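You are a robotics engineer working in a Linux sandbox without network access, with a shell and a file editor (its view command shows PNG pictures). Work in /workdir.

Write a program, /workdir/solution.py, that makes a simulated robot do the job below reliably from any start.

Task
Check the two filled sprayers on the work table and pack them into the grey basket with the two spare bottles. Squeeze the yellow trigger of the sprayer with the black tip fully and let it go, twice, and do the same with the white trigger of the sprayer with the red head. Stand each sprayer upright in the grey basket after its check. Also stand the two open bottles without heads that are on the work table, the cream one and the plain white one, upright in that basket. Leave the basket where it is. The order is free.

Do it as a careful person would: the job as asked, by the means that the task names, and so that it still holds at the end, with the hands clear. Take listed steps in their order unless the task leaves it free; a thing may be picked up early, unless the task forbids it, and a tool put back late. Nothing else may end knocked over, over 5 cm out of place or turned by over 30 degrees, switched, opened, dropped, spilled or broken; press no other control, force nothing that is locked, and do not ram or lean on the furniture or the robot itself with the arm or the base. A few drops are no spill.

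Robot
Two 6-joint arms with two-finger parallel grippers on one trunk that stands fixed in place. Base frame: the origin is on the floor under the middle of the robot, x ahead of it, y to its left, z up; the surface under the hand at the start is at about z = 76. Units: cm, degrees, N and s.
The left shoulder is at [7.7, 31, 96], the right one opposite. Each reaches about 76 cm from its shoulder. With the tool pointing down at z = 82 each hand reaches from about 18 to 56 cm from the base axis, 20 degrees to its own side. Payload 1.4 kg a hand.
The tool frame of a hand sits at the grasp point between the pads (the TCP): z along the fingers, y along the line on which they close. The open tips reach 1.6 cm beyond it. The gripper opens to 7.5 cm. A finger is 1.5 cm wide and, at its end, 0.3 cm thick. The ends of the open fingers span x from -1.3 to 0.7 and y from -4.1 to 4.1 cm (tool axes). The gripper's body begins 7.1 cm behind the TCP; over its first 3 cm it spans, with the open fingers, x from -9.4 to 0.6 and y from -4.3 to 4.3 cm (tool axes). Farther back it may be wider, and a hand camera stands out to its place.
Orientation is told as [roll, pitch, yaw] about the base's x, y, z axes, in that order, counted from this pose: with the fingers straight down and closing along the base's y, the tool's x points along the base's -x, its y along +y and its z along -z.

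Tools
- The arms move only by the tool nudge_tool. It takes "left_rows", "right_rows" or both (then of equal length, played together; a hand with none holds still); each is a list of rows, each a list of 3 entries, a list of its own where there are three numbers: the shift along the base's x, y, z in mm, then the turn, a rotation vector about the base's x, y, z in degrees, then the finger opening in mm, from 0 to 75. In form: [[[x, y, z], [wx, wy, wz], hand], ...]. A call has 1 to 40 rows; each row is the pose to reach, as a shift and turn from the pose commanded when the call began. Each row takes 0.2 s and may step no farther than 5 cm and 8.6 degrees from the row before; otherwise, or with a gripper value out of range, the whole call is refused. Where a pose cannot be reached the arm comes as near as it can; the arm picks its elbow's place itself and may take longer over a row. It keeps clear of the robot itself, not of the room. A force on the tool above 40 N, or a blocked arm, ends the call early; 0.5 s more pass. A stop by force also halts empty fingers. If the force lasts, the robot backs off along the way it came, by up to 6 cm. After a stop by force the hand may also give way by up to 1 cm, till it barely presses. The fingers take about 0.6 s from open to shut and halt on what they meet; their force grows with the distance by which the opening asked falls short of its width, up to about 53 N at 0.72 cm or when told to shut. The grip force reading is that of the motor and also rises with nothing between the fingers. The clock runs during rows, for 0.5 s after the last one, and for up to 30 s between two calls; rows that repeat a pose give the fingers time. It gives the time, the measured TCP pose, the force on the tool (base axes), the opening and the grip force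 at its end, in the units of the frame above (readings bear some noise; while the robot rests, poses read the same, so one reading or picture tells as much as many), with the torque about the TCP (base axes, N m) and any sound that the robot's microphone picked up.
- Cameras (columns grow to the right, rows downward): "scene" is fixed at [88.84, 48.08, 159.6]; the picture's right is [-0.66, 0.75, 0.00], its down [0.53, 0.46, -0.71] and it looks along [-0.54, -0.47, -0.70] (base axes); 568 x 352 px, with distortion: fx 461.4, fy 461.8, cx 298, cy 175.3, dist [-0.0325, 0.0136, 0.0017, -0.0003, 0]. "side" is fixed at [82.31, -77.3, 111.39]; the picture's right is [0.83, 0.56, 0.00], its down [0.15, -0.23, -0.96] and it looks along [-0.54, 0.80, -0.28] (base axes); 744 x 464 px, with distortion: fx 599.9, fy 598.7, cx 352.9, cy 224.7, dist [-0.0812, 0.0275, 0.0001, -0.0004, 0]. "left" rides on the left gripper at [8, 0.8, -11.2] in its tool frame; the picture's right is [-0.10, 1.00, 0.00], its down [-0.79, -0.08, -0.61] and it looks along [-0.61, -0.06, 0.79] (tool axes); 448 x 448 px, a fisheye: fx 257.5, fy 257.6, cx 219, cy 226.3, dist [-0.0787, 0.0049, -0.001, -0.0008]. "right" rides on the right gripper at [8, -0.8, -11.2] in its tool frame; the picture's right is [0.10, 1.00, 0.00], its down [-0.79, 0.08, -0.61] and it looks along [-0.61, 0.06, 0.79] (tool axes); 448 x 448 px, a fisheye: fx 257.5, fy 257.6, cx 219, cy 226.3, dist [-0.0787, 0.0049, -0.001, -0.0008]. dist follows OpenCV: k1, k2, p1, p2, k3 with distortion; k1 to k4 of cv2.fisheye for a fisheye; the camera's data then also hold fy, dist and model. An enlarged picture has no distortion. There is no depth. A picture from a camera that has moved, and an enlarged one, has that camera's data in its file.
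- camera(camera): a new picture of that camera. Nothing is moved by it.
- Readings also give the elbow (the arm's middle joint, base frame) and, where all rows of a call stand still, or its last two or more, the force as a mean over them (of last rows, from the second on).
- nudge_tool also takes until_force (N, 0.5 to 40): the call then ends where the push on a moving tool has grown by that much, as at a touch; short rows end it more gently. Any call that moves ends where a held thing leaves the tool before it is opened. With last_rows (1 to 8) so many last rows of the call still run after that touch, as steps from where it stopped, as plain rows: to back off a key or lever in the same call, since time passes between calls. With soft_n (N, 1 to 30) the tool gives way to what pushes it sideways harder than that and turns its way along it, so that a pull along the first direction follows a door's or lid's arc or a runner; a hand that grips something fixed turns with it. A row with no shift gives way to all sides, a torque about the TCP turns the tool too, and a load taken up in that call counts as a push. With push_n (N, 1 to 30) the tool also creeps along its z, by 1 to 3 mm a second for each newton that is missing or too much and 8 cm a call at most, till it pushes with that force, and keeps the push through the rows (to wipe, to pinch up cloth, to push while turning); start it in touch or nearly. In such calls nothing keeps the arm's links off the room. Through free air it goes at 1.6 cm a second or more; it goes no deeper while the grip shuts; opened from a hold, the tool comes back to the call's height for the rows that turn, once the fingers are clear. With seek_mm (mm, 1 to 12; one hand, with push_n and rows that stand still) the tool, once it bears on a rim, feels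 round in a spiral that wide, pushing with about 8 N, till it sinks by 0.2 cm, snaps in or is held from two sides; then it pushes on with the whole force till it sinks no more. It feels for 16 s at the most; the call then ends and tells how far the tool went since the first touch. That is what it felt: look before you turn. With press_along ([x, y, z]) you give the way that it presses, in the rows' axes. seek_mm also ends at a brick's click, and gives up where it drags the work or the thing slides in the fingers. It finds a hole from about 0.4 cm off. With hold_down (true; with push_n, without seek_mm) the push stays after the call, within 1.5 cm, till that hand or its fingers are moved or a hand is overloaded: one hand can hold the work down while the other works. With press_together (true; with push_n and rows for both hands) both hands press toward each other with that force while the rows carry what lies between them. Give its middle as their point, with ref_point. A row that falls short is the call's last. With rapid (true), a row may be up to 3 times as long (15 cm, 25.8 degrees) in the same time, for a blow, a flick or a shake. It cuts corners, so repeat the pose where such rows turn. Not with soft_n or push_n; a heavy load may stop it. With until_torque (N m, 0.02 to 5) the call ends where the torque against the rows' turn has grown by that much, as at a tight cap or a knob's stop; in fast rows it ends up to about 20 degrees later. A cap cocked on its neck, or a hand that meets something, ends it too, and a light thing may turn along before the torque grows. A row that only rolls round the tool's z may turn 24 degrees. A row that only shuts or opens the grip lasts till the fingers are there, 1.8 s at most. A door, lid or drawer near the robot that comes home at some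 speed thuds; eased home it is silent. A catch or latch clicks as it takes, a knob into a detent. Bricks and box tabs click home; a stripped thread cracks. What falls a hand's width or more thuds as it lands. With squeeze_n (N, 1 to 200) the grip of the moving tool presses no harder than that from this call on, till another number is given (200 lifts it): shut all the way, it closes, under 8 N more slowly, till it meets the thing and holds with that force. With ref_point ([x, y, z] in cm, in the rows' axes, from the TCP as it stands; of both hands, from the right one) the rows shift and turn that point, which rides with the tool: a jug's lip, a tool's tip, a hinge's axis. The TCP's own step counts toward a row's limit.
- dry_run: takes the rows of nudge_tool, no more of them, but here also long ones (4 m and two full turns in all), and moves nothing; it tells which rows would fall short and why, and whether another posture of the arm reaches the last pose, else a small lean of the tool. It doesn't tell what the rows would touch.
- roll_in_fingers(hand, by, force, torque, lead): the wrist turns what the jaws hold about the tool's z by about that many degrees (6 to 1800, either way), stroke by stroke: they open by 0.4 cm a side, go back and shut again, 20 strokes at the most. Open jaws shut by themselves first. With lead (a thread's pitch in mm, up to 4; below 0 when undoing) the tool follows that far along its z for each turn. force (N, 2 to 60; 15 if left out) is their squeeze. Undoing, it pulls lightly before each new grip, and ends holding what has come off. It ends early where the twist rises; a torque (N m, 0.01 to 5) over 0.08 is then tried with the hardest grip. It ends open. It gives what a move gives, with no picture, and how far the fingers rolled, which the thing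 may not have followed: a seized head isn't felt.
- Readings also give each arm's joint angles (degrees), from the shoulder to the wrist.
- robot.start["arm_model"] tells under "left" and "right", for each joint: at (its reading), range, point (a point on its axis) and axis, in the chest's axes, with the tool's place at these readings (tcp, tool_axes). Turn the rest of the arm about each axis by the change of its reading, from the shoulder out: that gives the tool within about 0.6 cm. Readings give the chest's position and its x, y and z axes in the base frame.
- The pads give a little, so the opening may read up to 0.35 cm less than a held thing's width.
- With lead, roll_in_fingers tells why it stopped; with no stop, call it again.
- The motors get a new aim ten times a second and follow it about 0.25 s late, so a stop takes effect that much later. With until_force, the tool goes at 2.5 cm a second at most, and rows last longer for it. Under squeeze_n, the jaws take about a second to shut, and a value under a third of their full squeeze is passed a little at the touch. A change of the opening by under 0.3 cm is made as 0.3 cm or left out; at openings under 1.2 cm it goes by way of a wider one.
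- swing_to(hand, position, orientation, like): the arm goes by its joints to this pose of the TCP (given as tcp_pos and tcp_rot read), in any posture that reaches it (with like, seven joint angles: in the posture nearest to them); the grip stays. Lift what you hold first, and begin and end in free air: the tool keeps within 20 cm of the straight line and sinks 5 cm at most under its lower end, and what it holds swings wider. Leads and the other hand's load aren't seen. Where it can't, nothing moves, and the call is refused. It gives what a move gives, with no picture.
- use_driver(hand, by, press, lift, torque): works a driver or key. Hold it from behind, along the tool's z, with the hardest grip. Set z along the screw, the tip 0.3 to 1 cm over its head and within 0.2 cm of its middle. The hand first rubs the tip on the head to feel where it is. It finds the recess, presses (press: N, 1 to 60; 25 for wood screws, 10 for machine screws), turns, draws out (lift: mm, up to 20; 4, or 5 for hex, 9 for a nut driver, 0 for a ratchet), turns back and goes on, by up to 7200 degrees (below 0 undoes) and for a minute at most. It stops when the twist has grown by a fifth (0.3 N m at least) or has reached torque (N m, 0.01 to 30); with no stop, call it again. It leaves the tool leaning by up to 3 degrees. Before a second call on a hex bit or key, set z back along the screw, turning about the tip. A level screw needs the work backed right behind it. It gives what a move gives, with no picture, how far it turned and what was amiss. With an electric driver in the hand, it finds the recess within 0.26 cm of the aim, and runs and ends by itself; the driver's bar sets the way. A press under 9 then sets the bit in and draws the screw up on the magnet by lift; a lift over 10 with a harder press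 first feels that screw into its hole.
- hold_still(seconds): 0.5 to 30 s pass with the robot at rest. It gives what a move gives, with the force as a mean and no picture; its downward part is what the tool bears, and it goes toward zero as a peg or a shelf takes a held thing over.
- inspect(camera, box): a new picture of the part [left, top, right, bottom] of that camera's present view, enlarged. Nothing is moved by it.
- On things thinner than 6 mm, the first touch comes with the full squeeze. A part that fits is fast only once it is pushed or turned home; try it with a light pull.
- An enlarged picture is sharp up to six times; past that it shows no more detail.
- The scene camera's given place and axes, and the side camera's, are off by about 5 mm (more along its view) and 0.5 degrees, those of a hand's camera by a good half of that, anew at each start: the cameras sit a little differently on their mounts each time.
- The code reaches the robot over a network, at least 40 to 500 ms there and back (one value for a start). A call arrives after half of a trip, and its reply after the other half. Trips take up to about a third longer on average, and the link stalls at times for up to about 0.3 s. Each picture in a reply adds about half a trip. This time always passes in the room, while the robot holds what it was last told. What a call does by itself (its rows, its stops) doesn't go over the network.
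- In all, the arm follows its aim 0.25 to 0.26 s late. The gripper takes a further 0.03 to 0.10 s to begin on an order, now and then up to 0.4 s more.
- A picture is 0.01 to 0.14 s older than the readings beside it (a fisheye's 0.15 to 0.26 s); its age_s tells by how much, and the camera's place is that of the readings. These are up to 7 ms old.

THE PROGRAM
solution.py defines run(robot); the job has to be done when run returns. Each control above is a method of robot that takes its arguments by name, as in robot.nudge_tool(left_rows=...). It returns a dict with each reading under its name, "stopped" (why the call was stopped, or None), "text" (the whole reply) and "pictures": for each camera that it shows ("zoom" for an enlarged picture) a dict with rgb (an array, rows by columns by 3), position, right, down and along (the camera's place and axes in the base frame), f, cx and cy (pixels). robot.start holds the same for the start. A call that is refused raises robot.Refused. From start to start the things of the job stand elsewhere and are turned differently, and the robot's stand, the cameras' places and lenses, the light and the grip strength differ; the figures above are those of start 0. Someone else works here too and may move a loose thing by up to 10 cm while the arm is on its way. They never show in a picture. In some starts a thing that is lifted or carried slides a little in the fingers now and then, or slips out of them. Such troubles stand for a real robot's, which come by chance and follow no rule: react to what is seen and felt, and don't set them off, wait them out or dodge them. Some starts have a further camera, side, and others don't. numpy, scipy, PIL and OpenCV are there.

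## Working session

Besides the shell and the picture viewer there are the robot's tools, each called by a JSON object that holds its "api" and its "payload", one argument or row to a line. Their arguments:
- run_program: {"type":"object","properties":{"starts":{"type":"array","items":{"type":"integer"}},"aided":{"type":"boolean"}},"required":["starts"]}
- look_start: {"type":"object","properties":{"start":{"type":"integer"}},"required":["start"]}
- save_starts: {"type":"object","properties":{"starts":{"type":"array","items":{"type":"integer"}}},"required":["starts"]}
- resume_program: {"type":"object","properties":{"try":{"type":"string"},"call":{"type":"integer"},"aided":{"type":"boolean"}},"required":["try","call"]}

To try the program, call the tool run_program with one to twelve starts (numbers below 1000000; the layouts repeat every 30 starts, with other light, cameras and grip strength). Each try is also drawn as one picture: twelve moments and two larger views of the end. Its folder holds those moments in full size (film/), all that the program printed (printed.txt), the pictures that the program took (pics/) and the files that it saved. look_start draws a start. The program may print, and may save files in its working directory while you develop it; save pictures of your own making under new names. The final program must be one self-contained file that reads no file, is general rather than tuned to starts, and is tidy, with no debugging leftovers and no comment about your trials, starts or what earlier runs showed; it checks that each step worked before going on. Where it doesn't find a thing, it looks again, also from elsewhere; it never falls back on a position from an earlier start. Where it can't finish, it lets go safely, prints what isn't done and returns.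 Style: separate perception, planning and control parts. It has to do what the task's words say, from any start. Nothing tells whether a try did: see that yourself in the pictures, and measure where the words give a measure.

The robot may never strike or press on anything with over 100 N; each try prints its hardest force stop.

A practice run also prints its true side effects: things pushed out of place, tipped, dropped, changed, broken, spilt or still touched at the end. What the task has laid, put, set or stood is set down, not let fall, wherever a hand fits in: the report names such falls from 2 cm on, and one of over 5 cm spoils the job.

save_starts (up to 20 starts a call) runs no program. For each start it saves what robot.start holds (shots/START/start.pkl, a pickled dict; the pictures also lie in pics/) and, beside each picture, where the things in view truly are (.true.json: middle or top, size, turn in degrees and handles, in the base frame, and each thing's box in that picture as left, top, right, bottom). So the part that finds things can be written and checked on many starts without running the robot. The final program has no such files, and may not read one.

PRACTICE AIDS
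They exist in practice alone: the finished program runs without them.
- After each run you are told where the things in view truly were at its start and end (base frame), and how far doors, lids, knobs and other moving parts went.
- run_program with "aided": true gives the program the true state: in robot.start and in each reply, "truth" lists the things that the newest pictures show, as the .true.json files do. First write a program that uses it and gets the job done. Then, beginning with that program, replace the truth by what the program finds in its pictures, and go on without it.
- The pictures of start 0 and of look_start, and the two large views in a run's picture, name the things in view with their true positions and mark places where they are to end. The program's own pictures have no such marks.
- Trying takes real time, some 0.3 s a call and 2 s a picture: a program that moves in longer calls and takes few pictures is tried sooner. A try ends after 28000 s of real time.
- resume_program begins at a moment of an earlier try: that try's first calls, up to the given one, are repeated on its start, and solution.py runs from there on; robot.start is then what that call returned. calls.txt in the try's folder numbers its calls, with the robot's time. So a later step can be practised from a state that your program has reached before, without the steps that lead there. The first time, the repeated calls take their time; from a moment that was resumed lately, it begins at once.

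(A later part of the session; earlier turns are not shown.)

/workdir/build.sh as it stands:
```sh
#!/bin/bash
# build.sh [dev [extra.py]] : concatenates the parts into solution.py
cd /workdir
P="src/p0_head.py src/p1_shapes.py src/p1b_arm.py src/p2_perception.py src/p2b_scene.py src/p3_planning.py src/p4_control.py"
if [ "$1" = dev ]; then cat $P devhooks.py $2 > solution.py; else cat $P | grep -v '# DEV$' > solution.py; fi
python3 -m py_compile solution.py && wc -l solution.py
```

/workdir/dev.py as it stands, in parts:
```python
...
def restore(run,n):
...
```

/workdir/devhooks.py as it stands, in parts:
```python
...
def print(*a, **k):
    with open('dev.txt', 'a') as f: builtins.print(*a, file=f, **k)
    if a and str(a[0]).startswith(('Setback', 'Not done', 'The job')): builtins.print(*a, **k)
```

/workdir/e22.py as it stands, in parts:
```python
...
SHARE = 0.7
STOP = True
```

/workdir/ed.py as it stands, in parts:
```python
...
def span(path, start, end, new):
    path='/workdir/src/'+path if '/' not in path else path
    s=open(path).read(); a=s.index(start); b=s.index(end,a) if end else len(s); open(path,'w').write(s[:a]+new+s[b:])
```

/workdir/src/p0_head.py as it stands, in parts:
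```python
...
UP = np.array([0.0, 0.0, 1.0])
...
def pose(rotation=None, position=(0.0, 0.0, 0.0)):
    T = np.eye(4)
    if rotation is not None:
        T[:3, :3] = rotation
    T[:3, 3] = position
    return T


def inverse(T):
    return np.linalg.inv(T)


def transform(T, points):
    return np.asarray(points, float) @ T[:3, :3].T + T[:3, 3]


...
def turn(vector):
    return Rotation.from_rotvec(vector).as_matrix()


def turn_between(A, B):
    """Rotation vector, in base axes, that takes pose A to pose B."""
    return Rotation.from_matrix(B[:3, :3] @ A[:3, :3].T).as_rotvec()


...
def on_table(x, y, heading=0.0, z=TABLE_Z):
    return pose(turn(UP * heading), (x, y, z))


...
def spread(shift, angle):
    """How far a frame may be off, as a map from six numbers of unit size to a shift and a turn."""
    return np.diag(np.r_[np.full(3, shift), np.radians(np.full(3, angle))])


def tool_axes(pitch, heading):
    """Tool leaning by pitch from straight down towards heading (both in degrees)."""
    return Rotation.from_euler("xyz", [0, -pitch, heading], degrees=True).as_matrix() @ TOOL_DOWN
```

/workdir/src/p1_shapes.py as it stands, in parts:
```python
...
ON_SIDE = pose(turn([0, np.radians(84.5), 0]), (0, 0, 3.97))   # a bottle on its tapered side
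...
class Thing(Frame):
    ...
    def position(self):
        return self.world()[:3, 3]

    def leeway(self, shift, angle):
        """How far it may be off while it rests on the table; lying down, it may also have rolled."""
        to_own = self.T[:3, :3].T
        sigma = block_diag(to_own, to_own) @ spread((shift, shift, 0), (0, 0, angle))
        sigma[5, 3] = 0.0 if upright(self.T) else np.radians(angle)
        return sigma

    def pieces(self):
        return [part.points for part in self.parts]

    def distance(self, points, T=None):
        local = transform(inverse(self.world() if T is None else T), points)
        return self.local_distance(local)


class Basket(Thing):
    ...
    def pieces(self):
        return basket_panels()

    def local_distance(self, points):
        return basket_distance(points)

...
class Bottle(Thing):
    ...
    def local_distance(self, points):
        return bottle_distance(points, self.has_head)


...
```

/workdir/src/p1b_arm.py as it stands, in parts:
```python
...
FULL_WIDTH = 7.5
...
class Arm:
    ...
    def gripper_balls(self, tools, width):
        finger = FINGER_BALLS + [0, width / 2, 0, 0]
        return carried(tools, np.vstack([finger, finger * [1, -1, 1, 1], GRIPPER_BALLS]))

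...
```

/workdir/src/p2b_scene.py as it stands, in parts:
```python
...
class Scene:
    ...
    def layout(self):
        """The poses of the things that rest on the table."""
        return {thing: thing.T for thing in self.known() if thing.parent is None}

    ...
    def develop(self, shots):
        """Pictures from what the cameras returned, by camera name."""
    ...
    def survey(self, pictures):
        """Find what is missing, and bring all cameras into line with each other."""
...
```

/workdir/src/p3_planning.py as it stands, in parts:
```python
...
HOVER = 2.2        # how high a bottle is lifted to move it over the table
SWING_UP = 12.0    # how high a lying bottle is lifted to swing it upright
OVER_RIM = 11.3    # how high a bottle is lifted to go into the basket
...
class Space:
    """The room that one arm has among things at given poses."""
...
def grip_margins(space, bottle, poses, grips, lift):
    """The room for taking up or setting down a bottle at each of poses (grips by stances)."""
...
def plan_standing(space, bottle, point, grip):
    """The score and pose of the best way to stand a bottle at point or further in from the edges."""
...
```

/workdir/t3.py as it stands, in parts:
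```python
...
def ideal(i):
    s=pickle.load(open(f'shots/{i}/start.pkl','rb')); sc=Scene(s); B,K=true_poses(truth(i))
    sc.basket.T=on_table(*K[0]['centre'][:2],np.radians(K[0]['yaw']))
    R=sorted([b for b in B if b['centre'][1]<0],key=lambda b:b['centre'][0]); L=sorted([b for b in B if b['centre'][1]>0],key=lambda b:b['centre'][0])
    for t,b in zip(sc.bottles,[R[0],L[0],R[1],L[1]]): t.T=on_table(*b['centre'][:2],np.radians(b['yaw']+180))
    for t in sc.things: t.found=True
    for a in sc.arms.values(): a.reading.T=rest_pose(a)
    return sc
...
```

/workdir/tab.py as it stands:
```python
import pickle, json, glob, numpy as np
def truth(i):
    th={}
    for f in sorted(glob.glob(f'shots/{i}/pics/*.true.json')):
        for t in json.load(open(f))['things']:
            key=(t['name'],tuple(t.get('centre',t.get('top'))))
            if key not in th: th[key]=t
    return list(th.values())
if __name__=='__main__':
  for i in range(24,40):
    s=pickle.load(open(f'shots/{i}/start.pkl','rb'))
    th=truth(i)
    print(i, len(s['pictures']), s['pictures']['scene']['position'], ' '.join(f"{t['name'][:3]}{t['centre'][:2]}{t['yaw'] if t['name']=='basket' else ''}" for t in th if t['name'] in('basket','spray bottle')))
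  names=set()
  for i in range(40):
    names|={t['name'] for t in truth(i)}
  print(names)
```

```bash
cd /workdir && for s in 40024 40025 40026; do echo "=== $s"; cut -c1-170 runs/030_start$s/dev.txt | tail -75; done
```

```text
=== 40024
   agree l 0.84 step [-0.  0.  0. -0. -0. -0.]
   agree r 0.78 step [ 0.1 -0.2  0.1 -0.3 -0.3  0.1]
  look007 c41 red head[0.3, 0.7, 0.0] tilt 85/85 n bottle[0.3, 0.5, -0.0]
RAISE sprayer with the red head right 0.6 [ 36. -37.]
PICK sprayer with the red head right 0.6 pitch 98 [ 0.   0.  11.8]
 0.66/1.9 0.68/1.8 0.77/1.8 0.95/2.0 0.91/1.7
 0.66/1.9 0.70/2.7 0.77/1.8 0.95/2.0 0.94/2.7
   agree r 0.85 step [-0.   0.2 -0.   0.1  0.2  0.1]
  look008 c45 red head[0.3, 0.7, 0.0] tilt 85/85 n bottle[0.3, 0.5, -0.0]
 0.65/1.9 0.67/1.6 0.78/1.8 0.95/2.0 0.91/1.7
 0.65/1.9 0.66/2.6 0.78/1.8 0.95/2.0 0.93/2.0
   agree r 0.77 step [ 0.2 -0.  -0.1 -0.  -0.5 -0.1]
  look009 c49 red head[0.4, 0.7, 0.0] tilt 85/85 n bottle[0.3, 0.5, -0.0]
Setback: the sprayer with the red head is not where it was.
 0.66/1.9 0.68/1.8 0.78/1.8 0.95/2.0 0.91/1.7
 0.73/3.8 0.69/2.8 0.84/3.1 0.91/3.8 0.90/3.5
 0.73/3.8 0.67/2.8 0.84/3.1 0.91/3.8 0.90/3.5
   agree l 0.84 step [-0.  0.  0.  0.  0. -0.]
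   agree r 0.79 step [ 0.1 -0.2  0.1 -0.2 -0.2  0.1]
  look010 c54 red head[0.4, 0.8, -0.0] tilt 85/85 n bottle[0.3, 0.6, -0.0]
RAISE sprayer with the red head right 0.6 [ 36. -37.]
PICK sprayer with the red head right 0.6 pitch 98 [ 0.   0.  11.8]
 0.66/1.9 0.69/1.8 0.78/1.8 0.95/2.0 0.91/1.7
 0.65/1.9 0.70/2.7 0.78/1.8 0.95/2.0 0.94/2.7
   agree r 0.85 step [-0.   0.2 -0.   0.1  0.2  0. ]
  look011 c58 red head[0.3, 0.8, -0.0] tilt 85/85 n bottle[0.3, 0.6, -0.0]
 0.65/1.9 0.67/1.6 0.78/1.8 0.95/2.0 0.91/1.7
 0.66/1.9 0.66/2.6 0.78/1.8 0.95/2.0 0.93/2.0
   agree r 0.78 step [ 0.2 -0.  -0.1 -0.  -0.5 -0.1]
  look012 c62 red head[0.4, 0.7, -0.0] tilt 85/85 n bottle[0.3, 0.6, -0.0]
Setback: the sprayer with the red head is not where it was.
 0.67/1.9 0.69/1.8 0.78/1.8 0.95/2.0 0.91/1.7
 0.72/3.8 0.69/2.8 0.83/3.0 0.91/3.8 0.90/3.5
 0.73/3.8 0.70/2.8 0.83/3.0 0.91/3.8 0.90/3.5
   agree l 0.84 step [-0.  0.  0.  0. -0.  0.]
   agree r 0.79 step [ 0.1 -0.2  0.1 -0.2 -0.2  0.1]
  look013 c67 red head[0.3, 0.8, -0.0] tilt 85/85 n bottle[0.3, 0.6, -0.0]
RAISE sprayer with the red head right 0.5 [ 36. -37.]
PICK sprayer with the red head right 0.5 pitch 98 [ 0.   0.  11.8]
 0.66/1.9 0.68/1.8 0.77/1.8 0.95/2.0 0.91/1.7
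 0.66/1.9 0.69/2.7 0.77/1.8 0.95/2.0 0.94/2.7
   agree r 0.84 step [-0.   0.2 -0.   0.1  0.2  0.1]
  look014 c71 red head[0.3, 0.8, -0.0] tilt 85/85 n bottle[0.3, 0.6, -0.0]
 0.65/1.9 0.67/1.6 0.78/1.8 0.95/2.0 0.91/1.7
 0.65/1.9 0.66/2.6 0.78/1.8 0.95/2.0 0.93/2.0
   agree r 0.78 step [ 0.2 -0.  -0.1 -0.  -0.5 -0.1]
  look015 c75 red head[0.4, 0.7, -0.0] tilt 85/85 n bottle[0.3, 0.6, -0.0]
   settle 5.10r 0.81 0.58 0.49 0.12 sag [ 0.1 -0.4  0.1]
 0.00/0.0 0.00/0.0 0.00/0.0 0.00/0.0 0.00/0.0
   agree r 0.69 step [-0.1 -0.1  0.   0.5  0.6  0.2]
  look016 c80 red head[0.4, 0.7, -0.0] tilt 85/85 n bottle[0.3, 0.6, -0.0]
   gripped 3.72 42.4
   settle 1.39 0.19 sag [0.1 0.3 1.2]
 0.65/1.9 0.78/1.8 0.95/2.0 0.91/1.7
 0.65/1.9 0.78/1.8 0.95/2.0 0.92/1.8
   agree r 0.22 step [-0.3  0.   0.1 -0.1  0.1  0.1]
  look017 c86 red head[0.3, 0.9, 0.1] tilt 85/85 n bottle[0.3, 0.6, -0.0]
   load 3.72 [-0.32 -0.21 12.01] 99 z 91.74 q [0.57 0.54]
 0.64/1.9 0.78/1.8 0.95/2.0 0.91/1.7
 0.64/1.9 0.78/1.8 0.95/2.0 0.78/2.2
   agree r 0.33 step [-0.  -0.1  0.1  0.3 -0.7 -0.6]
  look018 c91 red head[0.4, 0.9, -0.1] tilt 1/3 n bottle[0.3, 0.6, -0.0]
   load 3.72 [-0.3  -0.17 12.01] 99 z 78.24 q [0.49 0.54]
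   settle 0.32 0.18 sag [ 0.3 -0.5  1. ]
   lower 0.85 -> -0.04 [-0.1 -0.5  0.7]
   lower -0.04 -> -0.08 [-0.4 -0.5 -0.1]
 0.65/1.9 0.78/1.8 0.94/2.0 0.91/1.7
 0.66/1.9 0.78/1.8 0.94/2.0 0.75/2.2
   agree r 0.27 step [-0.1 -0.1  0.1  0.2 -0.5 -0.4]
  look019 c98 red head[0.3, 0.8, -0.2] tilt 2/0 n bottle[0.3, 0.6, -0.0]
   load 3.72 [-0.31 -0.18 12.02] 98 z 75.92 q [0.48 0.55]
 0.66/1.9 0.79/1.3 0.78/1.8 0.95/2.0 0.92/1.7
 0.65/1.9 0.64/2.1 0.78/1.8 0.95/2.0 0.75/2.3
   agree r 0.39 step [-0.1 -0.2  0.1  0.9 -0.7 -0.2]
  look020 c103 red head[0.3, 0.6, 0.0] n bottle[0.3, 0.6, -0.0]
=== 40025

   detect grey basket [44.5 -4.4 76. ] 0.81 1.0 
   detect sprayer with the red head [ 32.3 -32.3  76. ] 0.74 2.0 
   detect sprayer with the black tip [32.3 21.3 76. ] 0.75 1.0 
   detect first open bottle [ 45.4 -30.4  76. ] 0.94 1.48 
   detect second open bottle [50.5 33.  76. ] 0.9 1.0 
 0.73/3.6 0.82/3.1 0.79/2.3 0.91/2.6 0.84/3.0
 0.73/3.6 0.82/3.1 0.79/2.3 0.91/2.6 0.84/3.0
   agree l 0.75 step [ 0.7 -0.5  0.7  0.7  3.7  0.3]
   agree r 0.84 step [ 0.3 -0.3  0.1  0.7  0.5 -2.1]
  look001 c8 
 0.78/1.6 0.77/1.9 -0.19/1.0   detect sprayer with the black tip [23.4  7.  76. ] 0.09 0.86 
 0.94/1.5 0.90/1.0
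   detect sprayer with the black tip [34.2 24.6 80. ] 0.85 0.91 LYING
 0.73/3.6 0.81/2.9 0.67/2.6 0.91/2.6 0.84/2.7
 0.72/3.6 0.81/2.9 0.67/2.6 0.91/2.6 0.84/2.7
   agree l 0.67 step [-0.   0.   0.1 -0.   0.1 -0.1]
   agree r 0.76 step [ 0. -0. -0.  0.  0.  0.]
  look002 c19 lack tip[-0.0, -0.6, 0.1] tilt 84/85 n bottle[-0.1, -0.6, -0.0]
RAISE sprayer with the black tip left -0.4 [48. 20.]
=== 40026

   detect grey basket [50.9  1.9 76. ] 0.7 1.0 
   detect sprayer with the red head [ 32.3 -27.4  76. ] 0.75 1.92 
   detect sprayer with the black tip [32.2 26.6 76. ] 0.76 2.0 
   detect first open bottle [ 55.1 -31.7  76. ] 0.89 2.0 
   detect second open bottle [55.1 31.7 76. ] 0.98 0.73 
 0.71/3.4 0.81/2.9 0.82/3.5 0.88/3.9 0.85/2.4
 0.70/3.4 0.81/2.9 0.82/3.5 0.88/3.9 0.85/2.4
   agree l 0.80 step [-0.3 -0.4 -0.6 -2.3 -3.  -1.2]
   agree r 0.78 step [ 1.1 -0.2  0.6 -1.8  4.3 -1.2]
  look001 c8 red head[-0.3, -0.5, -0.0] n bottle[-0.4, -0.6, -0.0] n bottle[-0.2, -0.6, -0.0]
 0.72/1.4 0.78/1.9 -0.16/2.0   detect sprayer with the black tip [37.4 32.  76. ] -0.09 1.91 
 0.89/2.0 0.98/0.7
   detect sprayer with the black tip [35.6 28.6 80. ] 0.73 1.83 LYING
 0.70/3.4 0.81/3.1 0.63/3.8 0.88/3.9 0.85/2.5
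 0.70/3.4 0.81/3.1 0.63/3.8 0.88/3.9 0.85/2.5
   agree l 0.75 step [ 0.1 -0.  -0.  -0.2 -0.  -0.2]
   agree r 0.70 step [-0.1 -0.1  0.  -0.   0.1 -0.1]
  look002 c20 red head[-0.3, -0.5, -0.0] lack tip[-0.2, -0.7, 0.1] tilt 84/85 n bottle[-0.3, -0.6, -0.0] n bottle[-0.3, -0.7, -0.0]
RAISE sprayer with the black tip left 0.9 [41. 32.]
PICK sprayer with the black tip left 0.9 pitch 92 [ 0.   0.  11.8]
 0.71/1.4 0.79/1.9 0.73/1.8 0.89/2.0 0.99/0.7
 0.68/1.7 0.79/1.9 0.72/2.7 0.89/2.0 0.97/1.3
   agree l 0.75 step [ 0.3 -0.2  0.1 -0.2 -0.   0.3]
  look003 c24 y basket[-0.3, -0.5, -0.0] red head[-0.3, -0.5, -0.0] lack tip[-0.2, -0.7, 0.1] tilt 84/85 n bottle[-0.4, -0.6, -0.0] n bottle[-0.3, -0.7, -0.0]
 0.71/1.4 0.78/1.9 0.62/1.2 0.89/2.0 0.99/0.7
 0.71/1.4 0.78/1.9 0.63/2.1 0.89/2.0 0.95/1.5
   agree l 0.80 step [ 0.3  0.1 -0.1 -0.3 -0.4 -0.2]
  look004 c28 y basket[-0.3, -0.6, -0.0] red head[-0.2, -0.5, -0.0] lack tip[-0.2, -0.7, 0.1] tilt 84/85 n bottle[-0.4, -0.6, -0.0] n bottle[-0.2, -0.6, -0.0]
   settle 5.22r 0.57 0.26 sag [-0.2  0.1 -0.3]
 0.00/0.0 0.00/0.0 0.00/0.0 0.00/0.0 0.00/0.0
   agree l 0.76 step [-0.   0.1 -0.   0.1 -0.3  0. ]
  look005 c31 y basket[-0.3, -0.6, -0.0] red head[-0.2, -0.5, -0.0] lack tip[-0.3, -0.7, 0.1] tilt 84/85 n bottle[-0.4, -0.6, -0.0] n bottle[-0.2, -0.6, -0.0]
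   gripped 3.7 40.9
   settle 1.71 0.20r 0.46 sag [-0.3 -0.4  1.1]
 0.72/1.4 0.78/1.9 0.89/2.0 0.99/0.7
 0.72/1.4 0.79/1.9 0.89/2.0 0.97/1.5
   agree l 0.93 step [-0.2 -0.1  0.2  0.   0.2 -0. ]
  look006 c38 y basket[-0.3, -0.6, -0.0] red head[-0.2, -0.5, -0.0] lack tip[-0.2, -0.7, 0.0] tilt 81/81 n bottle[-0.4, -0.6, -0.0] n bottle[-0.3, -0.6, -0.0]
   load 3.7 [ 0.12 -0.14 11.83] 94 z 91.4 q [0.63 0.51]
 0.72/1.4 0.78/1.9 0.89/2.0 0.99/0.7
 0.71/1.4 0.78/1.9 0.89/2.0 0.82/1.1
   agree l 0.34 step [ 0.   0.2 -0.   0.4 -0.   0.3]
  look007 c42 y basket[-0.3, -0.6, -0.0] red head[-0.2, -0.5, -0.0] lack tip[0.1, -0.7, -0.0] tilt 3/4 n bottle[-0.4, -0.6, -0.0] n bottle[-0.3, -0.6, -0.0]
   load 3.7 [ 0.12 -0.14 11.82] 95 z 78.29 q [0.15 0.5 ]
   settle 0.35 0.08 sag [0.5 0.2 1.2]
   lower 1.03 -> 0.07 [0.5 0.1 0.7]
   lower 0.07 -> 0.04 [ 0.4 -0.1 -0.1]
 0.71/1.4 0.79/1.9 0.89/2.0 0.99/0.7
 0.72/1.4 0.79/1.9 0.89/2.0 0.79/1.2
   agree l 0.40 step [ 0.   0.2 -0.2  0.4  0.1  0.1]
  look008 c49 y basket[-0.3, -0.6, -0.0] red head[-0.2, -0.5, -0.0] lack tip[-0.2, -0.7, -0.1] tilt 1/1 n bottle[-0.4, -0.6, -0.0] n bottle[-0.3, -0.6, -0.0]
   load 3.7 [ 0.13 -0.15 11.82] 94 z 75.99 q [0.14 0.5 ]
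 0.71/1.4 0.78/1.9 -0.02/1.1   detect sprayer with the black tip [41.4 32.1 76. ] 0.84 1.11 
 0.89/2.0 0.98/0.7
 0.71/1.4 0.79/1.9 0.64/2.0 0.89/2.0 0.76/1.4
   agree l 0.47 step [-0.  -0.   0.  -0.4 -0.5  0.2]
  look009 c54 y basket[-0.3, -0.6, -0.0] red head[-0.2, -0.5, -0.0] lack tip[-0.2, -0.6, 0.0] n bottle[-0.4, -0.6, -0.0] n bottle[-0.3, -0.6, -0.0]
```

View /workdir/runs/030_start40026/film.png

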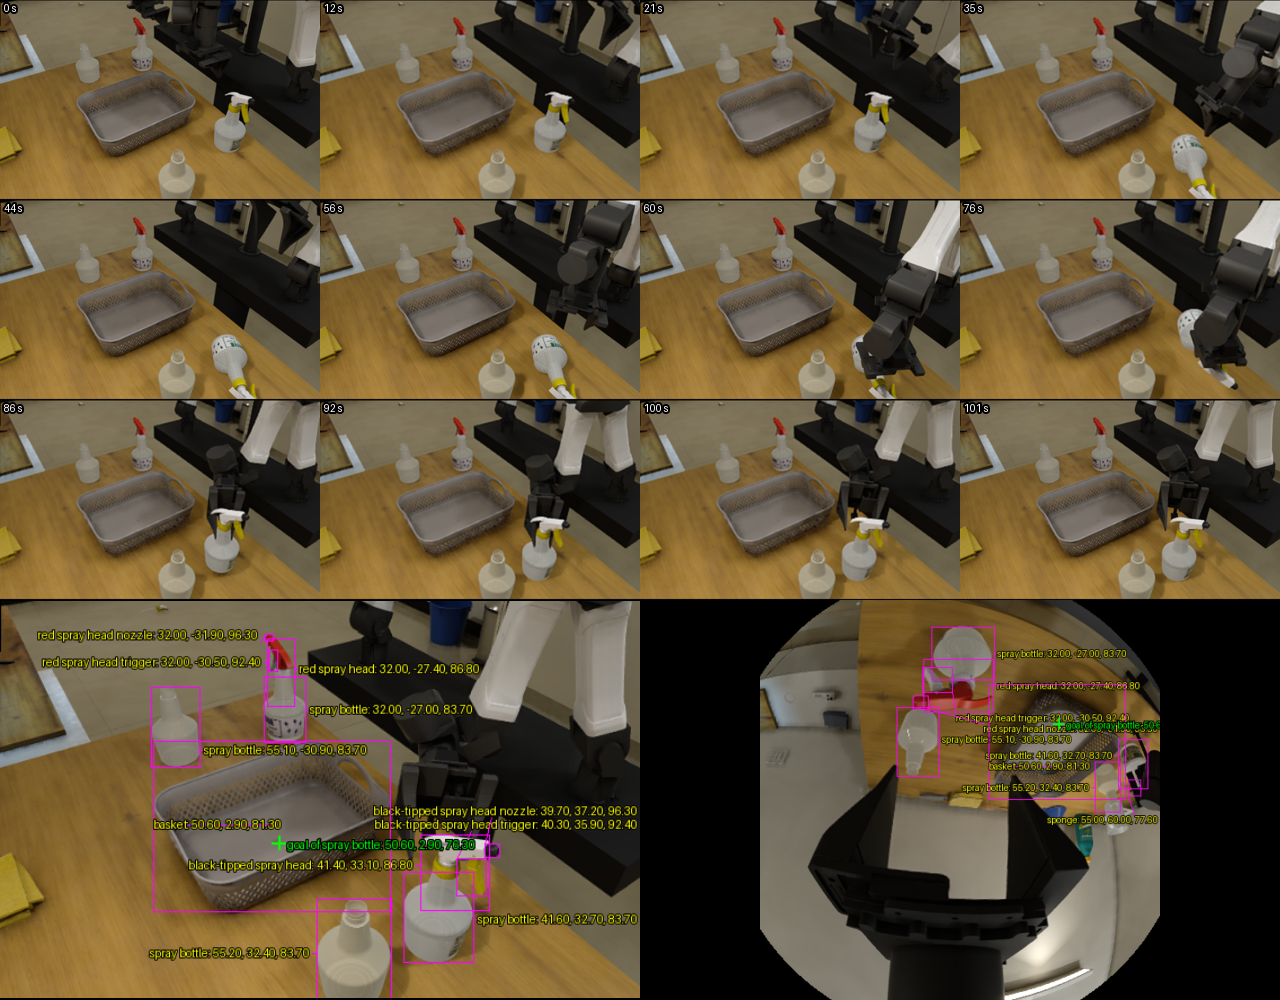

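```bash
cd /workdir && cat t3.py | head -40; cat > t15.py <<'E'
from dev import *
import io,contextlib
for s,n in (('40024',9),('40024',12)):
    sc,L=restore('runs/030_start'+s,n-1); a=sc.sprayers[0].T.copy()
    sc,L=restore('runs/030_start'+s,n+1); b=sc.sprayers[0].T
    print(np.degrees(turn_between(np.eye(4),inverse(a)@b)),(b-a)[:3,3],b[:3,0])
sc,L=restore('runs/030_start40025',2); P=sc.develop(L['shots'])
with contextlib.redirect_stdout(io.StringIO()): sc.survey(P)
bottle=sc.sprayers[1]; print(bottle.T)
down = -bottle.T[2, :3]
for arm, pitch in itertools.product(scene_arms:=sc.arms.values(), (70, 76, 82, 88)):
        grip = pose(tool_axes(pitch, np.degrees(np.arctan2(down[1], down[0]))), (0, 0, 11.8))
        space = Space(sc, arm, sc.layout(), bottle)
        hand = arm.gripper_balls(grip[None], FULL_WIDTH)[0]
        beside_head = (bottle.local_distance(hand[:, :3]) - hand[:, 3]).min() + 1.0
        pick = grip_margins(space, bottle, bottle.T[None, None], grip[None], SWING_UP)[0, 0]
        place, target = plan_standing(space, bottle, transform(bottle.T, 4 * UP), grip)
        print(arm.name,pitch,np.round([beside_head,pick,place],2))
E
OMP_NUM_THREADS=1 python3 t15.py
```

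```text
from dev import *
from tab import truth
def ideal(i):
    s=pickle.load(open(f'shots/{i}/start.pkl','rb')); sc=Scene(s); B,K=true_poses(truth(i))
    sc.basket.T=on_table(*K[0]['centre'][:2],np.radians(K[0]['yaw']))
    R=sorted([b for b in B if b['centre'][1]<0],key=lambda b:b['centre'][0]); L=sorted([b for b in B if b['centre'][1]>0],key=lambda b:b['centre'][0])
    for t,b in zip(sc.bottles,[R[0],L[0],R[1],L[1]]): t.T=on_table(*b['centre'][:2],np.radians(b['yaw']+180))
    for t in sc.things: t.found=True
    for a in sc.arms.values(): a.reading.T=rest_pose(a)
    return sc
def pit(g): return round(np.degrees(np.arccos(-g[2,2])))
def show(t):
    tool=t.target@t.grip
    return f"{t.arm.name[0]}{'S' if t.bottle.has_head else 'b'}{'' if not t.bottle.has_head else 't' if t.grip[0,2]>0 else 'n'} p{pit(t.grip)} {t.score:.1f}{'*' if t.start is None else ''}"
def way(sc,t,lift):
    if t.start is None: return ''
    sp=Space(sc,t.arm,sc.layout(),t.bottle); load=load_balls(t.bottle,inverse(t.grip)); a=raised(t.start,HOVER)@t.grip
    t0=time.time(); p=route(sp,a,raised(t.target,lift)@t.grip,load)
    if p is None: return ' NOROUTE'
    p=np.array([a]+list(p)); T=between(p[:-1],p[1:],np.linspace(0,1,30)).reshape(-1,4,4)
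    return f'[{len(p)-1} {sp.margins(T,carried(T,load)).min():.1f}]'
if __name__=='__main__':
  for i in range(int(sys.argv[1]),int(sys.argv[2])):
    sc=ideal(i); t0=time.time(); out=[]
    for s in sc.sprayers:
        score,arm,g=plan_squeeze(sc,s); out.append(f'{s.T[0,3]:.0f},{s.T[1,3]:.0f} {score:.1f}p{pit(g)}')
        if score<1.0:
            t=plan_turn(sc,s,lambda space,P:squeeze_options(space,P).max(1)); out.append('(turn '+show(t)+way(sc,t,HOVER)+f' {np.degrees(wrap(heading_of(t.target)-heading_of(s.T))):.0f} +{t.target[0,3]-s.T[0,3]:.0f})'); s.T=t.target
    plan=plan_packing(sc,sc.bottles); o=[]
    for t in plan: o.append(show(t)+way(sc,t,OVER_RIM)); t.bottle.T=t.target
    print(i,' '.join(out),f'| B{sc.basket.T[0,3]:.0f} |',', '.join(o),f'{time.time()-t0:.0f}s',flush=True)
[-0.    0.01 10.63] [ 0.02 -0.04 -0.  ] [-0.56 -0.15 -0.81]
[ 0.02  0.03 10.17] [ 0.03 -0.03 -0.  ] [-0.56 -0.15 -0.82]
[[-0.55 -0.65  0.53 34.32]
 [ 0.43  0.33  0.84 24.48]
 [-0.72  0.69  0.1  79.97]
 [ 0.    0.    0.    1.  ]]
left 70 [ 0.32 -1.13  1.87]
left 76 [ 0.56 -0.89  1.8 ]
left 82 [ 0.96 -0.67  1.8 ]
left 88 [ 1.35 -0.45  0.69]
right 70 [  0.32 -32.44   1.68]
right 76 [  0.56 -30.4    1.68]
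right 82 [  0.96 -28.23   1.75]
right 88 [  1.35 -25.95   0.98]
```

```bash
cd /workdir && python3 - <<'E'
from ed import *
span('src/p1_shapes.py','    def leeway(self, shift, angle):','    def pieces(self):','''    def leeway(self, shift, angle):
        """How far it may be off while it rests on the table."""
        to_own = self.T[:3, :3].T
        return block_diag(to_own, to_own) @ spread((shift, shift, 0), (0, 0, angle))

''')
E
cat ed.py; sed -n '/def leeway/,/def pieces/p' src/p1_shapes.py
cat > t16.py <<'E'
from t3 import *
rng=np.random.default_rng(1); res=[]
for i in range(30):
  for k in range(4):
    sc=ideal(i); b=sc.bottles[k]; p=b.position().copy()
    for _ in range(50):
        a=rng.uniform(0,2*np.pi); u=np.array([np.cos(a),np.sin(a),0])
        T=on_table(*(p+4.5*u)[:2],a)@ON_SIDE@pose(turn(UP*np.radians(rng.choice([-45,45,0]))))
        pts=transform(T,[[0,0,3],[0,0,7],[0,0,12],[0,0,15+5*b.has_head]])
        if min((t.distance(pts)-[4,4.5,2,1.5]).min() for t in sc.things if t is not b)>0 and pts[1,0]>sc.sprayers[0].T[0,3]-7 and pts[1,1]>-44: break
    b.T=T; down=-T[2,:3]; best=(-9,)
    for arm,pitch,roll in itertools.product(sc.arms.values(),(70,76,82,88),ROLLS:=eval(sys.argv[1])):
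        if np.linalg.norm((p-arm.base)[:2])>65: continue
        grip=pose(tool_axes(pitch,roll+np.degrees(np.arctan2(down[1],down[0]))),(0,0,11.8))
        space=Space(sc,arm,sc.layout(),b); hand=arm.gripper_balls(grip[None],FULL_WIDTH)[0]
        bh=(b.local_distance(hand[:,:3])-hand[:,3]).min()+1
        pick=grip_margins(space,b,b.T[None,None],grip[None],float(sys.argv[2]))[0,0]
        place=plan_standing(space,b,transform(b.T,4*UP),grip)[0] if pick>0 else 9
        best=max(best,(min(bh,pick,place),bh,pick,place,pitch,roll))
    res.append((k,best[0]))
    if best[0]<=0 and k<2 and len(sys.argv)>3: print(i,k,np.round(p[:2]),round(np.degrees(a)),np.round(best,1))
res=np.array(res); print(sys.argv[1:],(res[res[:,0]<2,1]>0).mean(),(res[res[:,0]>=2,1]>0).mean())
E
export OMP_NUM_THREADS=1; (python3 t16.py "(0,)" 12; python3 t16.py "(0,)" 9 v) & (python3 t16.py "(-30,-15,0,15,30)" 9 v > /tmp/o2); wait; cat /tmp/o2
```

```text
def sub(path, old, new, count=1):
    path='/workdir/src/'+path if '/' not in path else path
    s=open(path).read(); assert s.count(old)>=1, (path, old); open(path,'w').write(s.replace(old,new,count))
def span(path, start, end, new):
    path='/workdir/src/'+path if '/' not in path else path
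    s=open(path).read(); a=s.index(start); b=s.index(end,a) if end else len(s); open(path,'w').write(s[:a]+new+s[b:])
    def leeway(self, shift, angle):
        """How far it may be off while it rests on the table."""
        to_own = self.T[:3, :3].T
        return block_diag(to_own, to_own) @ spread((shift, shift, 0), (0, 0, angle))

    def pieces(self):
['(0,)', '12'] 0.65 0.1
0 0 [ 37. -32.] 342 [-2.4  1.4 -2.4  9.  88.   0. ]
0 1 [37. 22.] 10 [-2.4  2.  -2.4  9.  88.   0. ]
2 1 [32. 32.] 330 [-0.1  1.  -0.1  9.  82.   0. ]
4 1 [32. 27.] 259 [-0.8  1.4 -0.8  9.  88.   0. ]
5 1 [32. 22.] 9 [-0.6  1.4 -0.6  9.  88.   0. ]
8 1 [37. 27.] 312 [-0.5  1.4 -0.5  9.  88.   0. ]
9 0 [ 32. -32.] 71 [-0.1  0.3 -0.1  9.  70.   0. ]
11 1 [37. 27.] 273 [-0.3  1.1 -0.3  9.  70.   0. ]
14 0 [ 37. -27.] 351 [-2.4  1.4 -2.4  9.  88.   0. ]
16 1 [37. 32.] 360 [-2.4  1.4 -2.4  9.  88.   0. ]
20 1 [37. 27.] 304 [-0.   1.4 -0.   9.  88.   0. ]
21 0 [ 42. -22.] 34 [-5.1  1.4 -5.1  9.  88.   0. ]
22 1 [32. 32.] 297 [-0.8  2.  -0.8  9.  88.   0. ]
23 0 [ 37. -27.] 122 [-0.3  2.  -0.3  9.  88.   0. ]
24 0 [ 42. -27.] 334 [-3.5  1.4 -3.5  9.  88.   0. ]
24 1 [42. 27.] 42 [-2.4  1.4 -2.4  9.  88.   0. ]
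25 1 [32. 27.] 330 [-0.2  2.  -0.2  9.  88.   0. ]
28 0 [ 32. -27.] 24 [-0.8  1.4 -0.8  9.  88.   0. ]
29 0 [ 32. -27.] 17 [-0.3  1.  -0.3  9.  82.   0. ]
['(0,)', '9', 'v'] 0.6833333333333333 0.11666666666666667
0 1 [37. 22.] 10 [ -0.    1.7  -0.    9.   88.  -15. ]
4 1 [32. 27.] 259 [-0.8  1.7 -0.8  9.  88.  30. ]
5 1 [32. 22.] 9 [ -0.    0.5  -0.    9.   76.  -30. ]
8 1 [37. 27.] 312 [-0.2  0.6 -0.2  9.  82.  30. ]
9 0 [ 32. -32.] 71 [-0.1  0.3 -0.1  9.  70.   0. ]
11 1 [37. 27.] 273 [-0.   1.7 -0.   9.  82.  15. ]
14 0 [ 37. -27.] 351 [-2.4  1.4 -2.4  9.  88.   0. ]
16 1 [37. 32.] 360 [-2.4  1.4 -2.4  9.  88.   0. ]
20 1 [37. 27.] 304 [-0.   1.4 -0.   9.  88.   0. ]
21 0 [ 42. -22.] 34 [ -3.    0.7  -3.    9.   88.  -30. ]
22 1 [32. 32.] 297 [ -0.7   1.6  -0.7   9.   76.  -15. ]
24 0 [ 42. -27.] 334 [-0.   0.7 -0.   9.  88.  30. ]
24 1 [42. 27.] 42 [ -0.3   0.7  -0.3   9.   88.  -30. ]
25 1 [32. 27.] 330 [-0.2  2.  -0.2  9.  88.   0. ]
28 0 [ 32. -27.] 24 [ -0.3   1.7  -0.3   9.   88.  -30. ]
29 0 [ 32. -27.] 17 [ -0.1   1.3  -0.1   9.   88.  -15. ]
['(-30,-15,0,15,30)', '9', 'v'] 0.7333333333333333 0.21666666666666667
```

```bash
cd /workdir && sed -i 's/^SWING_UP = 12.0 /SWING_UP = 9.0  /' src/p3_planning.py && grep -n SWING_UP src/p3_planning.py | head -2 && sed -i 's/^STOP = True/STOP = False/; s/^SHARE = .*/SHARE = 1.0/' e22.py && ./build.sh dev e22.py && cat ts.py
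```

```text
11:SWING_UP = 9.0     # how high a lying bottle is lifted to swing it upright
305:        pick = grip_margins(space, bottle, bottle.T[None, None], grip[None], SWING_UP)[0, 0]
1978 solution.py
# survey test: ts.py DIR... (run dirs with look001.pkl, or shots dirs)
from dev import *
import io,contextlib,os,json,multiprocessing as mp
cv2.setNumThreads(1)
def one(d):
    s=pickle.load(open(f'{d}/start.pkl','rb'))
    if os.path.exists(f'{d}/look001.pkl'):
        sc,L=restore(d,1); shots,tr=L['shots'],L['truth']
        if not tr: return d+' no truth'
        tr=tr+s.get('truth',[])
    else:
        sc=Scene(s); shots=s['pictures']; tr=[]
        for f in glob.glob(d+'/pics/*.true.json'):
            j=json.load(open(f)); tr+=j['things'] if isinstance(j,dict) else j
    if os.environ.get('NOSIDE'): shots={k:v for k,v in shots.items() if k!='side'}; sc.cameras.pop('side')
    f=io.StringIO(); t0=time.time()
    with contextlib.redirect_stdout(f): sc.survey(sc.develop(shots))
    B,K=true_poses(tr); bad=[]
    K=K or [dict(t,centre=t['top']) for t in tr if t['name']=='grey basket']
    for t in sc.things:
        if not t.found: bad.append('MISSING '+t.name); continue
        p=t.position(); b=min(K if t is sc.basket else B,key=lambda b:np.hypot(*(p[:2]-b['centre'][:2])))
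        e=np.hypot(*(p[:2]-b['centre'][:2]))
        if e>1.2: bad.append(f'{t.name} e{e:.1f}')
        if t.has_head:
            a=(np.degrees(heading_of(t.world()))-b['yaw'])%360-180
            if abs(a)>10 or p[0]>45: bad.append(f'{t.name} a{a:.0f} x{p[0]:.0f}')
    det=['/'.join(l.split()[-2:-1]) for l in f.getvalue().splitlines() if 'detect' in l]
    return f"{d} {len(shots)}cams {time.time()-t0:.0f}s {' '.join(det)} {'BAD '+'; '.join(bad) if bad else ''}"
if __name__=='__main__':
    with mp.Pool(int(os.environ.get('NP',os.cpu_count()))) as p:
        for r in p.imap(one,sys.argv[1:]): print(r,flush=True)
```

{"api": "run_program", "payload": {
  "starts": [40024,40025,40027,40022],
  "aided": true
}}

```text
start 40024: the program ran to its end; ended at 493 s after 307 calls; force stops 0; side effects: none; picture: runs/031_start40024/film.png
truly, at the start (base frame, cm): black-tipped spray head trigger middle [32.0, 30.4, 92.4], turned to -0.0 degrees (shut 0.0, open 20.0); spray bottle middle [32.0, 27.0, 83.7], turned -90.0 degrees; grey basket top [45.9, -1.1, 76.3], turned -19.0 degrees; red spray head trigger middle [32.0, -30.5, 92.4], turned to -0.0 degrees (shut 0.0, open 20.0); spray bottle middle [32.0, -27.0, 83.7], turned 90.0 degrees; spray bottle middle [44.6, -29.4, 83.7], turned -95.0 degrees; spray bottle middle [59.3, 26.9, 83.7], turned -160.0 degrees; black-tipped spray head middle [32.0, 27.4, 86.8], turned -90.0 degrees; red spray head middle [32.0, -27.4, 86.8], turned 90.0 degrees; black-tipped spray head nozzle middle [32.0, 31.9, 96.3], turned to 90.0 degrees (shut 0.0, open 90.0); red spray head nozzle middle [32.0, -31.9, 96.3], turned to 90.0 degrees (shut 0.0, open 90.0); basket middle [45.9, -1.1, 81.3], turned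 -19.0 degrees
truly, at the end (base frame, cm): black-tipped spray head trigger middle [41.8, 4.3, 92.7], turned to -0.0 degrees (shut 0.0, open 20.0); spray bottle middle [39.0, 6.3, 84.0], turned 144.0 degrees; grey basket top [45.9, -1.1, 76.3], turned -19.0 degrees; red spray head trigger middle [56.1, -7.0, 92.7], turned to -0.0 degrees (shut 0.0, open 20.0); spray bottle middle [53.0, -8.5, 84.0], turned -155.0 degrees; spray bottle middle [41.8, -4.5, 84.0], turned -60.0 degrees; spray bottle middle [50.5, 2.2, 84.0], turned 173.0 degrees; black-tipped spray head middle [39.3, 6.1, 87.1], turned 144.0 degrees; black-tipped spray head nozzle middle [43.0, 3.4, 96.6], turned to 90.0 degrees (shut 0.0, open 90.0); red spray head middle [53.3, -8.4, 87.1], turned -155.0 degrees; red spray head nozzle middle [57.4, -6.4, 96.6], turned to 90.0 degrees (shut 0.0, open 90.0)
truly, parts that move: black-tipped spray head trigger turns from 0 (shut) to 20 (open) degrees: -0 at the start, -0 to 20 on the way, -0 at the end; red spray head trigger turns from 0 (shut) to 20 (open) degrees: -0 at the start, -0 to 20 on the way, -0 at the end; black-tipped spray head nozzle turns from 0 (shut) to 90 (open) degrees: 90 at the start, 90 to 90 on the way, 90 at the end; red spray head nozzle turns from 0 (shut) to 90 (open) degrees: 90 at the start, 90 to 90 on the way, 90 at the end
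TIP sprayer with the red head right 285
[]

start 40025: the program ran to its end; ended at 504 s after 337 calls; force stops 0; side effects: none; picture: runs/031_start40025/film.png
truly, at the start (base frame, cm): black-tipped spray head trigger middle [32.0, 25.4, 92.4], turned to -0.0 degrees (shut 0.0, open 20.0); spray bottle middle [32.0, 22.0, 83.7], turned -90.0 degrees; grey basket top [44.2, -4.3, 76.3], turned -80.0 degrees; red spray head trigger middle [32.0, -35.5, 92.4], turned to -0.0 degrees (shut 0.0, open 20.0); spray bottle middle [32.0, -32.0, 83.7], turned 90.0 degrees; spray bottle middle [45.2, -29.9, 83.7], turned 89.0 degrees; spray bottle middle [50.4, 33.7, 83.7], turned -91.0 degrees; red spray head middle [32.0, -32.4, 86.8], turned 90.0 degrees; black-tipped spray head middle [32.0, 22.4, 86.8], turned -90.0 degrees; black-tipped spray head nozzle middle [32.0, 26.9, 96.3], turned to 90.0 degrees (shut 0.0, open 90.0); red spray head nozzle middle [32.0, -36.9, 96.3], turned to 90.0 degrees (shut 0.0, open 90.0); basket middle [44.2, -4.3, 81.3], turned -80.0 degrees
truly, at the end (base frame, cm): black-tipped spray head trigger middle [41.7, -4.9, 92.7], turned to -0.0 degrees (shut 0.0, open 20.0); spray bottle middle [39.2, -2.5, 84.0], turned 135.0 degrees; grey basket top [44.2, -4.3, 76.3], turned -80.0 degrees; red spray head trigger middle [44.6, -12.7, 92.7], turned to -0.0 degrees (shut 0.0, open 20.0); spray bottle middle [41.5, -14.1, 84.0], turned -156.0 degrees; spray bottle middle [49.9, -6.3, 84.0], turned 146.0 degrees; spray bottle middle [47.8, 5.4, 84.0], turned -127.0 degrees; red spray head middle [41.8, -13.9, 87.1], turned -156.0 degrees; red spray head nozzle middle [45.9, -12.1, 96.6], turned to 90.0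 degrees (shut 0.0, open 90.0); black-tipped spray head nozzle middle [42.7, -5.9, 96.6], turned to 90.0 degrees (shut 0.0, open 90.0); black-tipped spray head middle [39.5, -2.8, 87.1], turned 135.0 degrees; basket middle [44.2, -4.3, 81.3], turned -80.0 degrees
truly, parts that move: black-tipped spray head trigger turns from 0 (shut) to 20 (open) degrees: -0 at the start, -0 to 20 on the way, -0 at the end; red spray head trigger turns from 0 (shut) to 20 (open) degrees: -0 at the start, -0 to 20 on the way, -0 at the end; black-tipped spray head nozzle turns from 0 (shut) to 90 (open) degrees: 90 at the start, 90 to 90 on the way, 90 at the end; red spray head nozzle turns from 0 (shut) to 90 (open) degrees: 90 at the start, 90 to 90 on the way, 90 at the end; seedling turns from -85 (shut) to 85 (open) degrees: 0 at the start, 0 to 0 on the way, 0 at the end; seedling turns from -85 (shut) to 85 (open) degrees: 0 at the start, 0 to 0 on the way, 0 at the end; seedling turns from -85 (shut) to 85 (open) degrees: 0 at the start, 0 to 0 on the way, 0 at the end; seedling turns from -85 (shut) to 85 (open) degrees: 0 at the start, 0 to 0 on the way, 0 at the end
TIP sprayer with the black tip left 60
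[]

start 40027: the program ran to its end; ended at 490 s after 321 calls; force stops 0; side effects: seed slab got a coat, a mark or a print that wasn't asked; picture: runs/031_start40027/film.png
truly, at the start (base frame, cm): black-tipped spray head trigger middle [37.0, 25.4, 92.4], turned to -0.0 degrees (shut 0.0, open 20.0); spray bottle middle [37.0, 22.0, 83.7], turned -90.0 degrees; grey basket top [51.9, -8.8, 76.3], turned -167.0 degrees; red spray head trigger middle [37.0, -35.5, 92.4], turned to -0.0 degrees (shut 0.0, open 20.0); spray bottle middle [37.0, -32.0, 83.7], turned 90.0 degrees; spray bottle middle [51.3, -35.3, 83.7], turned -90.0 degrees; spray bottle middle [62.4, 25.5, 83.7], turned -5.0 degrees; black-tipped spray head middle [37.0, 22.4, 86.8], turned -90.0 degrees; red spray head middle [37.0, -32.4, 86.8], turned 90.0 degrees; black-tipped spray head nozzle middle [37.0, 26.9, 96.3], turned to 90.0 degrees (shut 0.0, open 90.0); red spray head nozzle middle [37.0, -36.9, 96.3], turned to 90.0 degrees (shut 0.0, open 90.0); basket middle [51.9, -8.8, 81.3], turned -167.0 degrees
truly, at the end (base frame, cm): black-tipped spray head trigger middle [63.1, -3.7, 92.7], turned to -0.0 degrees (shut 0.0, open 20.0); spray bottle middle [60.1, -1.9, 84.0], turned 148.0 degrees; grey basket top [51.9, -8.8, 76.3], turned -167.0 degrees; red spray head trigger middle [47.5, -14.4, 92.7], turned to -0.0 degrees (shut 0.0, open 20.0); spray bottle middle [44.3, -15.6, 84.0], turned -159.0 degrees; spray bottle middle [56.4, -12.5, 84.0], turned -17.0 degrees; spray bottle middle [48.1, -4.9, 84.0], turned -40.0 degrees; red spray head middle [44.6, -15.4, 87.1], turned -159.0 degrees; red spray head nozzle middle [48.8, -13.9, 96.6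], turned to 90.0 degrees (shut 0.0, open 90.0)
truly, parts that move: black-tipped spray head trigger turns from 0 (shut) to 20 (open) degrees: -0 at the start, -0 to 20 on the way, -0 at the end; red spray head trigger turns from 0 (shut) to 20 (open) degrees: -0 at the start, -0 to 20 on the way, -0 at the end; black-tipped spray head nozzle turns from 0 (shut) to 90 (open) degrees: 90 at the start, 90 to 90 on the way, 90 at the end; red spray head nozzle turns from 0 (shut) to 90 (open) degrees: 90 at the start, 90 to 90 on the way, 90 at the end
TIP sprayer with the black tip left 60
Setback: the hand's camera does not make out the sprayer with the black tip.
[]

start 40022: the program ran to its end; ended at 567 s after 319 calls; force stops 0; side effects: none; picture: runs/031_start40022/film.png
truly, at the start (base frame, cm): black-tipped spray head trigger middle [32.0, 35.4, 92.4], turned to -0.0 degrees (shut 0.0, open 20.0); spray bottle middle [32.0, 32.0, 83.7], turned -90.0 degrees; grey basket top [35.4, 1.8, 76.3], turned 83.0 degrees; red spray head trigger middle [32.0, -25.5, 92.4], turned to -0.0 degrees (shut 0.0, open 20.0); spray bottle middle [32.0, -22.0, 83.7], turned 90.0 degrees; spray bottle middle [49.1, -23.4, 83.7], turned -5.0 degrees; spray bottle middle [52.9, 40.5, 83.7], turned 109.0 degrees; black-tipped spray head middle [32.0, 32.4, 86.8], turned -90.0 degrees; black-tipped spray head nozzle middle [32.0, 36.9, 96.3], turned to 90.0 degrees (shut 0.0, open 90.0); red spray head middle [32.0, -22.4, 86.8], turned 90.0 degrees; basket middle [35.4, 1.8, 81.3], turned 83.0 degrees; red spray head nozzle middle [32.0, -26.9, 96.3], turned to 90.0 degrees (shut 0.0, open 90.0)
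truly, at the end (base frame, cm): black-tipped spray head trigger middle [33.7, 2.6, 92.7], turned to -0.0 degrees (shut 0.0, open 20.0); spray bottle middle [31.3, 5.0, 84.0], turned 136.0 degrees; grey basket top [35.4, 1.8, 76.3], turned 83.0 degrees; red spray head trigger middle [32.1, -9.9, 92.7], turned to -0.0 degrees (shut 0.0, open 20.0); spray bottle middle [30.2, -7.0, 84.0], turned 123.0 degrees; spray bottle middle [40.0, -1.8, 84.0], turned 59.0 degrees; spray bottle middle [41.4, 10.1, 84.0], turned 62.0 degrees; red spray head nozzle middle [32.9, -11.1, 96.6], turned to 90.0 degrees (shut 0.0, open 90.0); red spray head middle [30.4, -7.3, 87.1], turned 123.0 degrees; black-tipped spray head middle [31.5, 4.7, 87.1], turned 136.0 degrees; black-tipped spray head nozzle middle [34.7, 1.6, 96.6], turned to 90.0 degrees (shut 0.0, open 90.0); basket middle [35.4, 1.8, 81.3], turned 83.0 degrees
truly, parts that move: black-tipped spray head trigger turns from 0 (shut) to 20 (open) degrees: -0 at the start, -0 to 20 on the way, -0 at the end; red spray head trigger turns from 0 (shut) to 20 (open) degrees: -0 at the start, -0 to 20 on the way, -0 at the end; black-tipped spray head nozzle turns from 0 (shut) to 90 (open) degrees: 90 at the start, 90 to 90 on the way, 90 at the end; red spray head nozzle turns from 0 (shut) to 90 (open) degrees: 90 at the start, 90 to 90 on the way, 90 at the end; seedling turns from -85 (shut) to 85 (open) degrees: 0 at the start, 0 to 0 on the way, 0 at the end; seedling turns from -85 (shut) to 85 (open) degrees: 0 at the start, 0 to 0 on the way, 0 at the end; seedling turns from -85 (shut) to 85 (open) degrees: 0 at the start, 0 to 0 on the way, 0 at the end; seedling turns from -85 (shut) to 85 (open) degrees: 0 at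 the start, 0 to 0 on the way, 0 at the end
TIP sprayer with the red head right 315
[]
```

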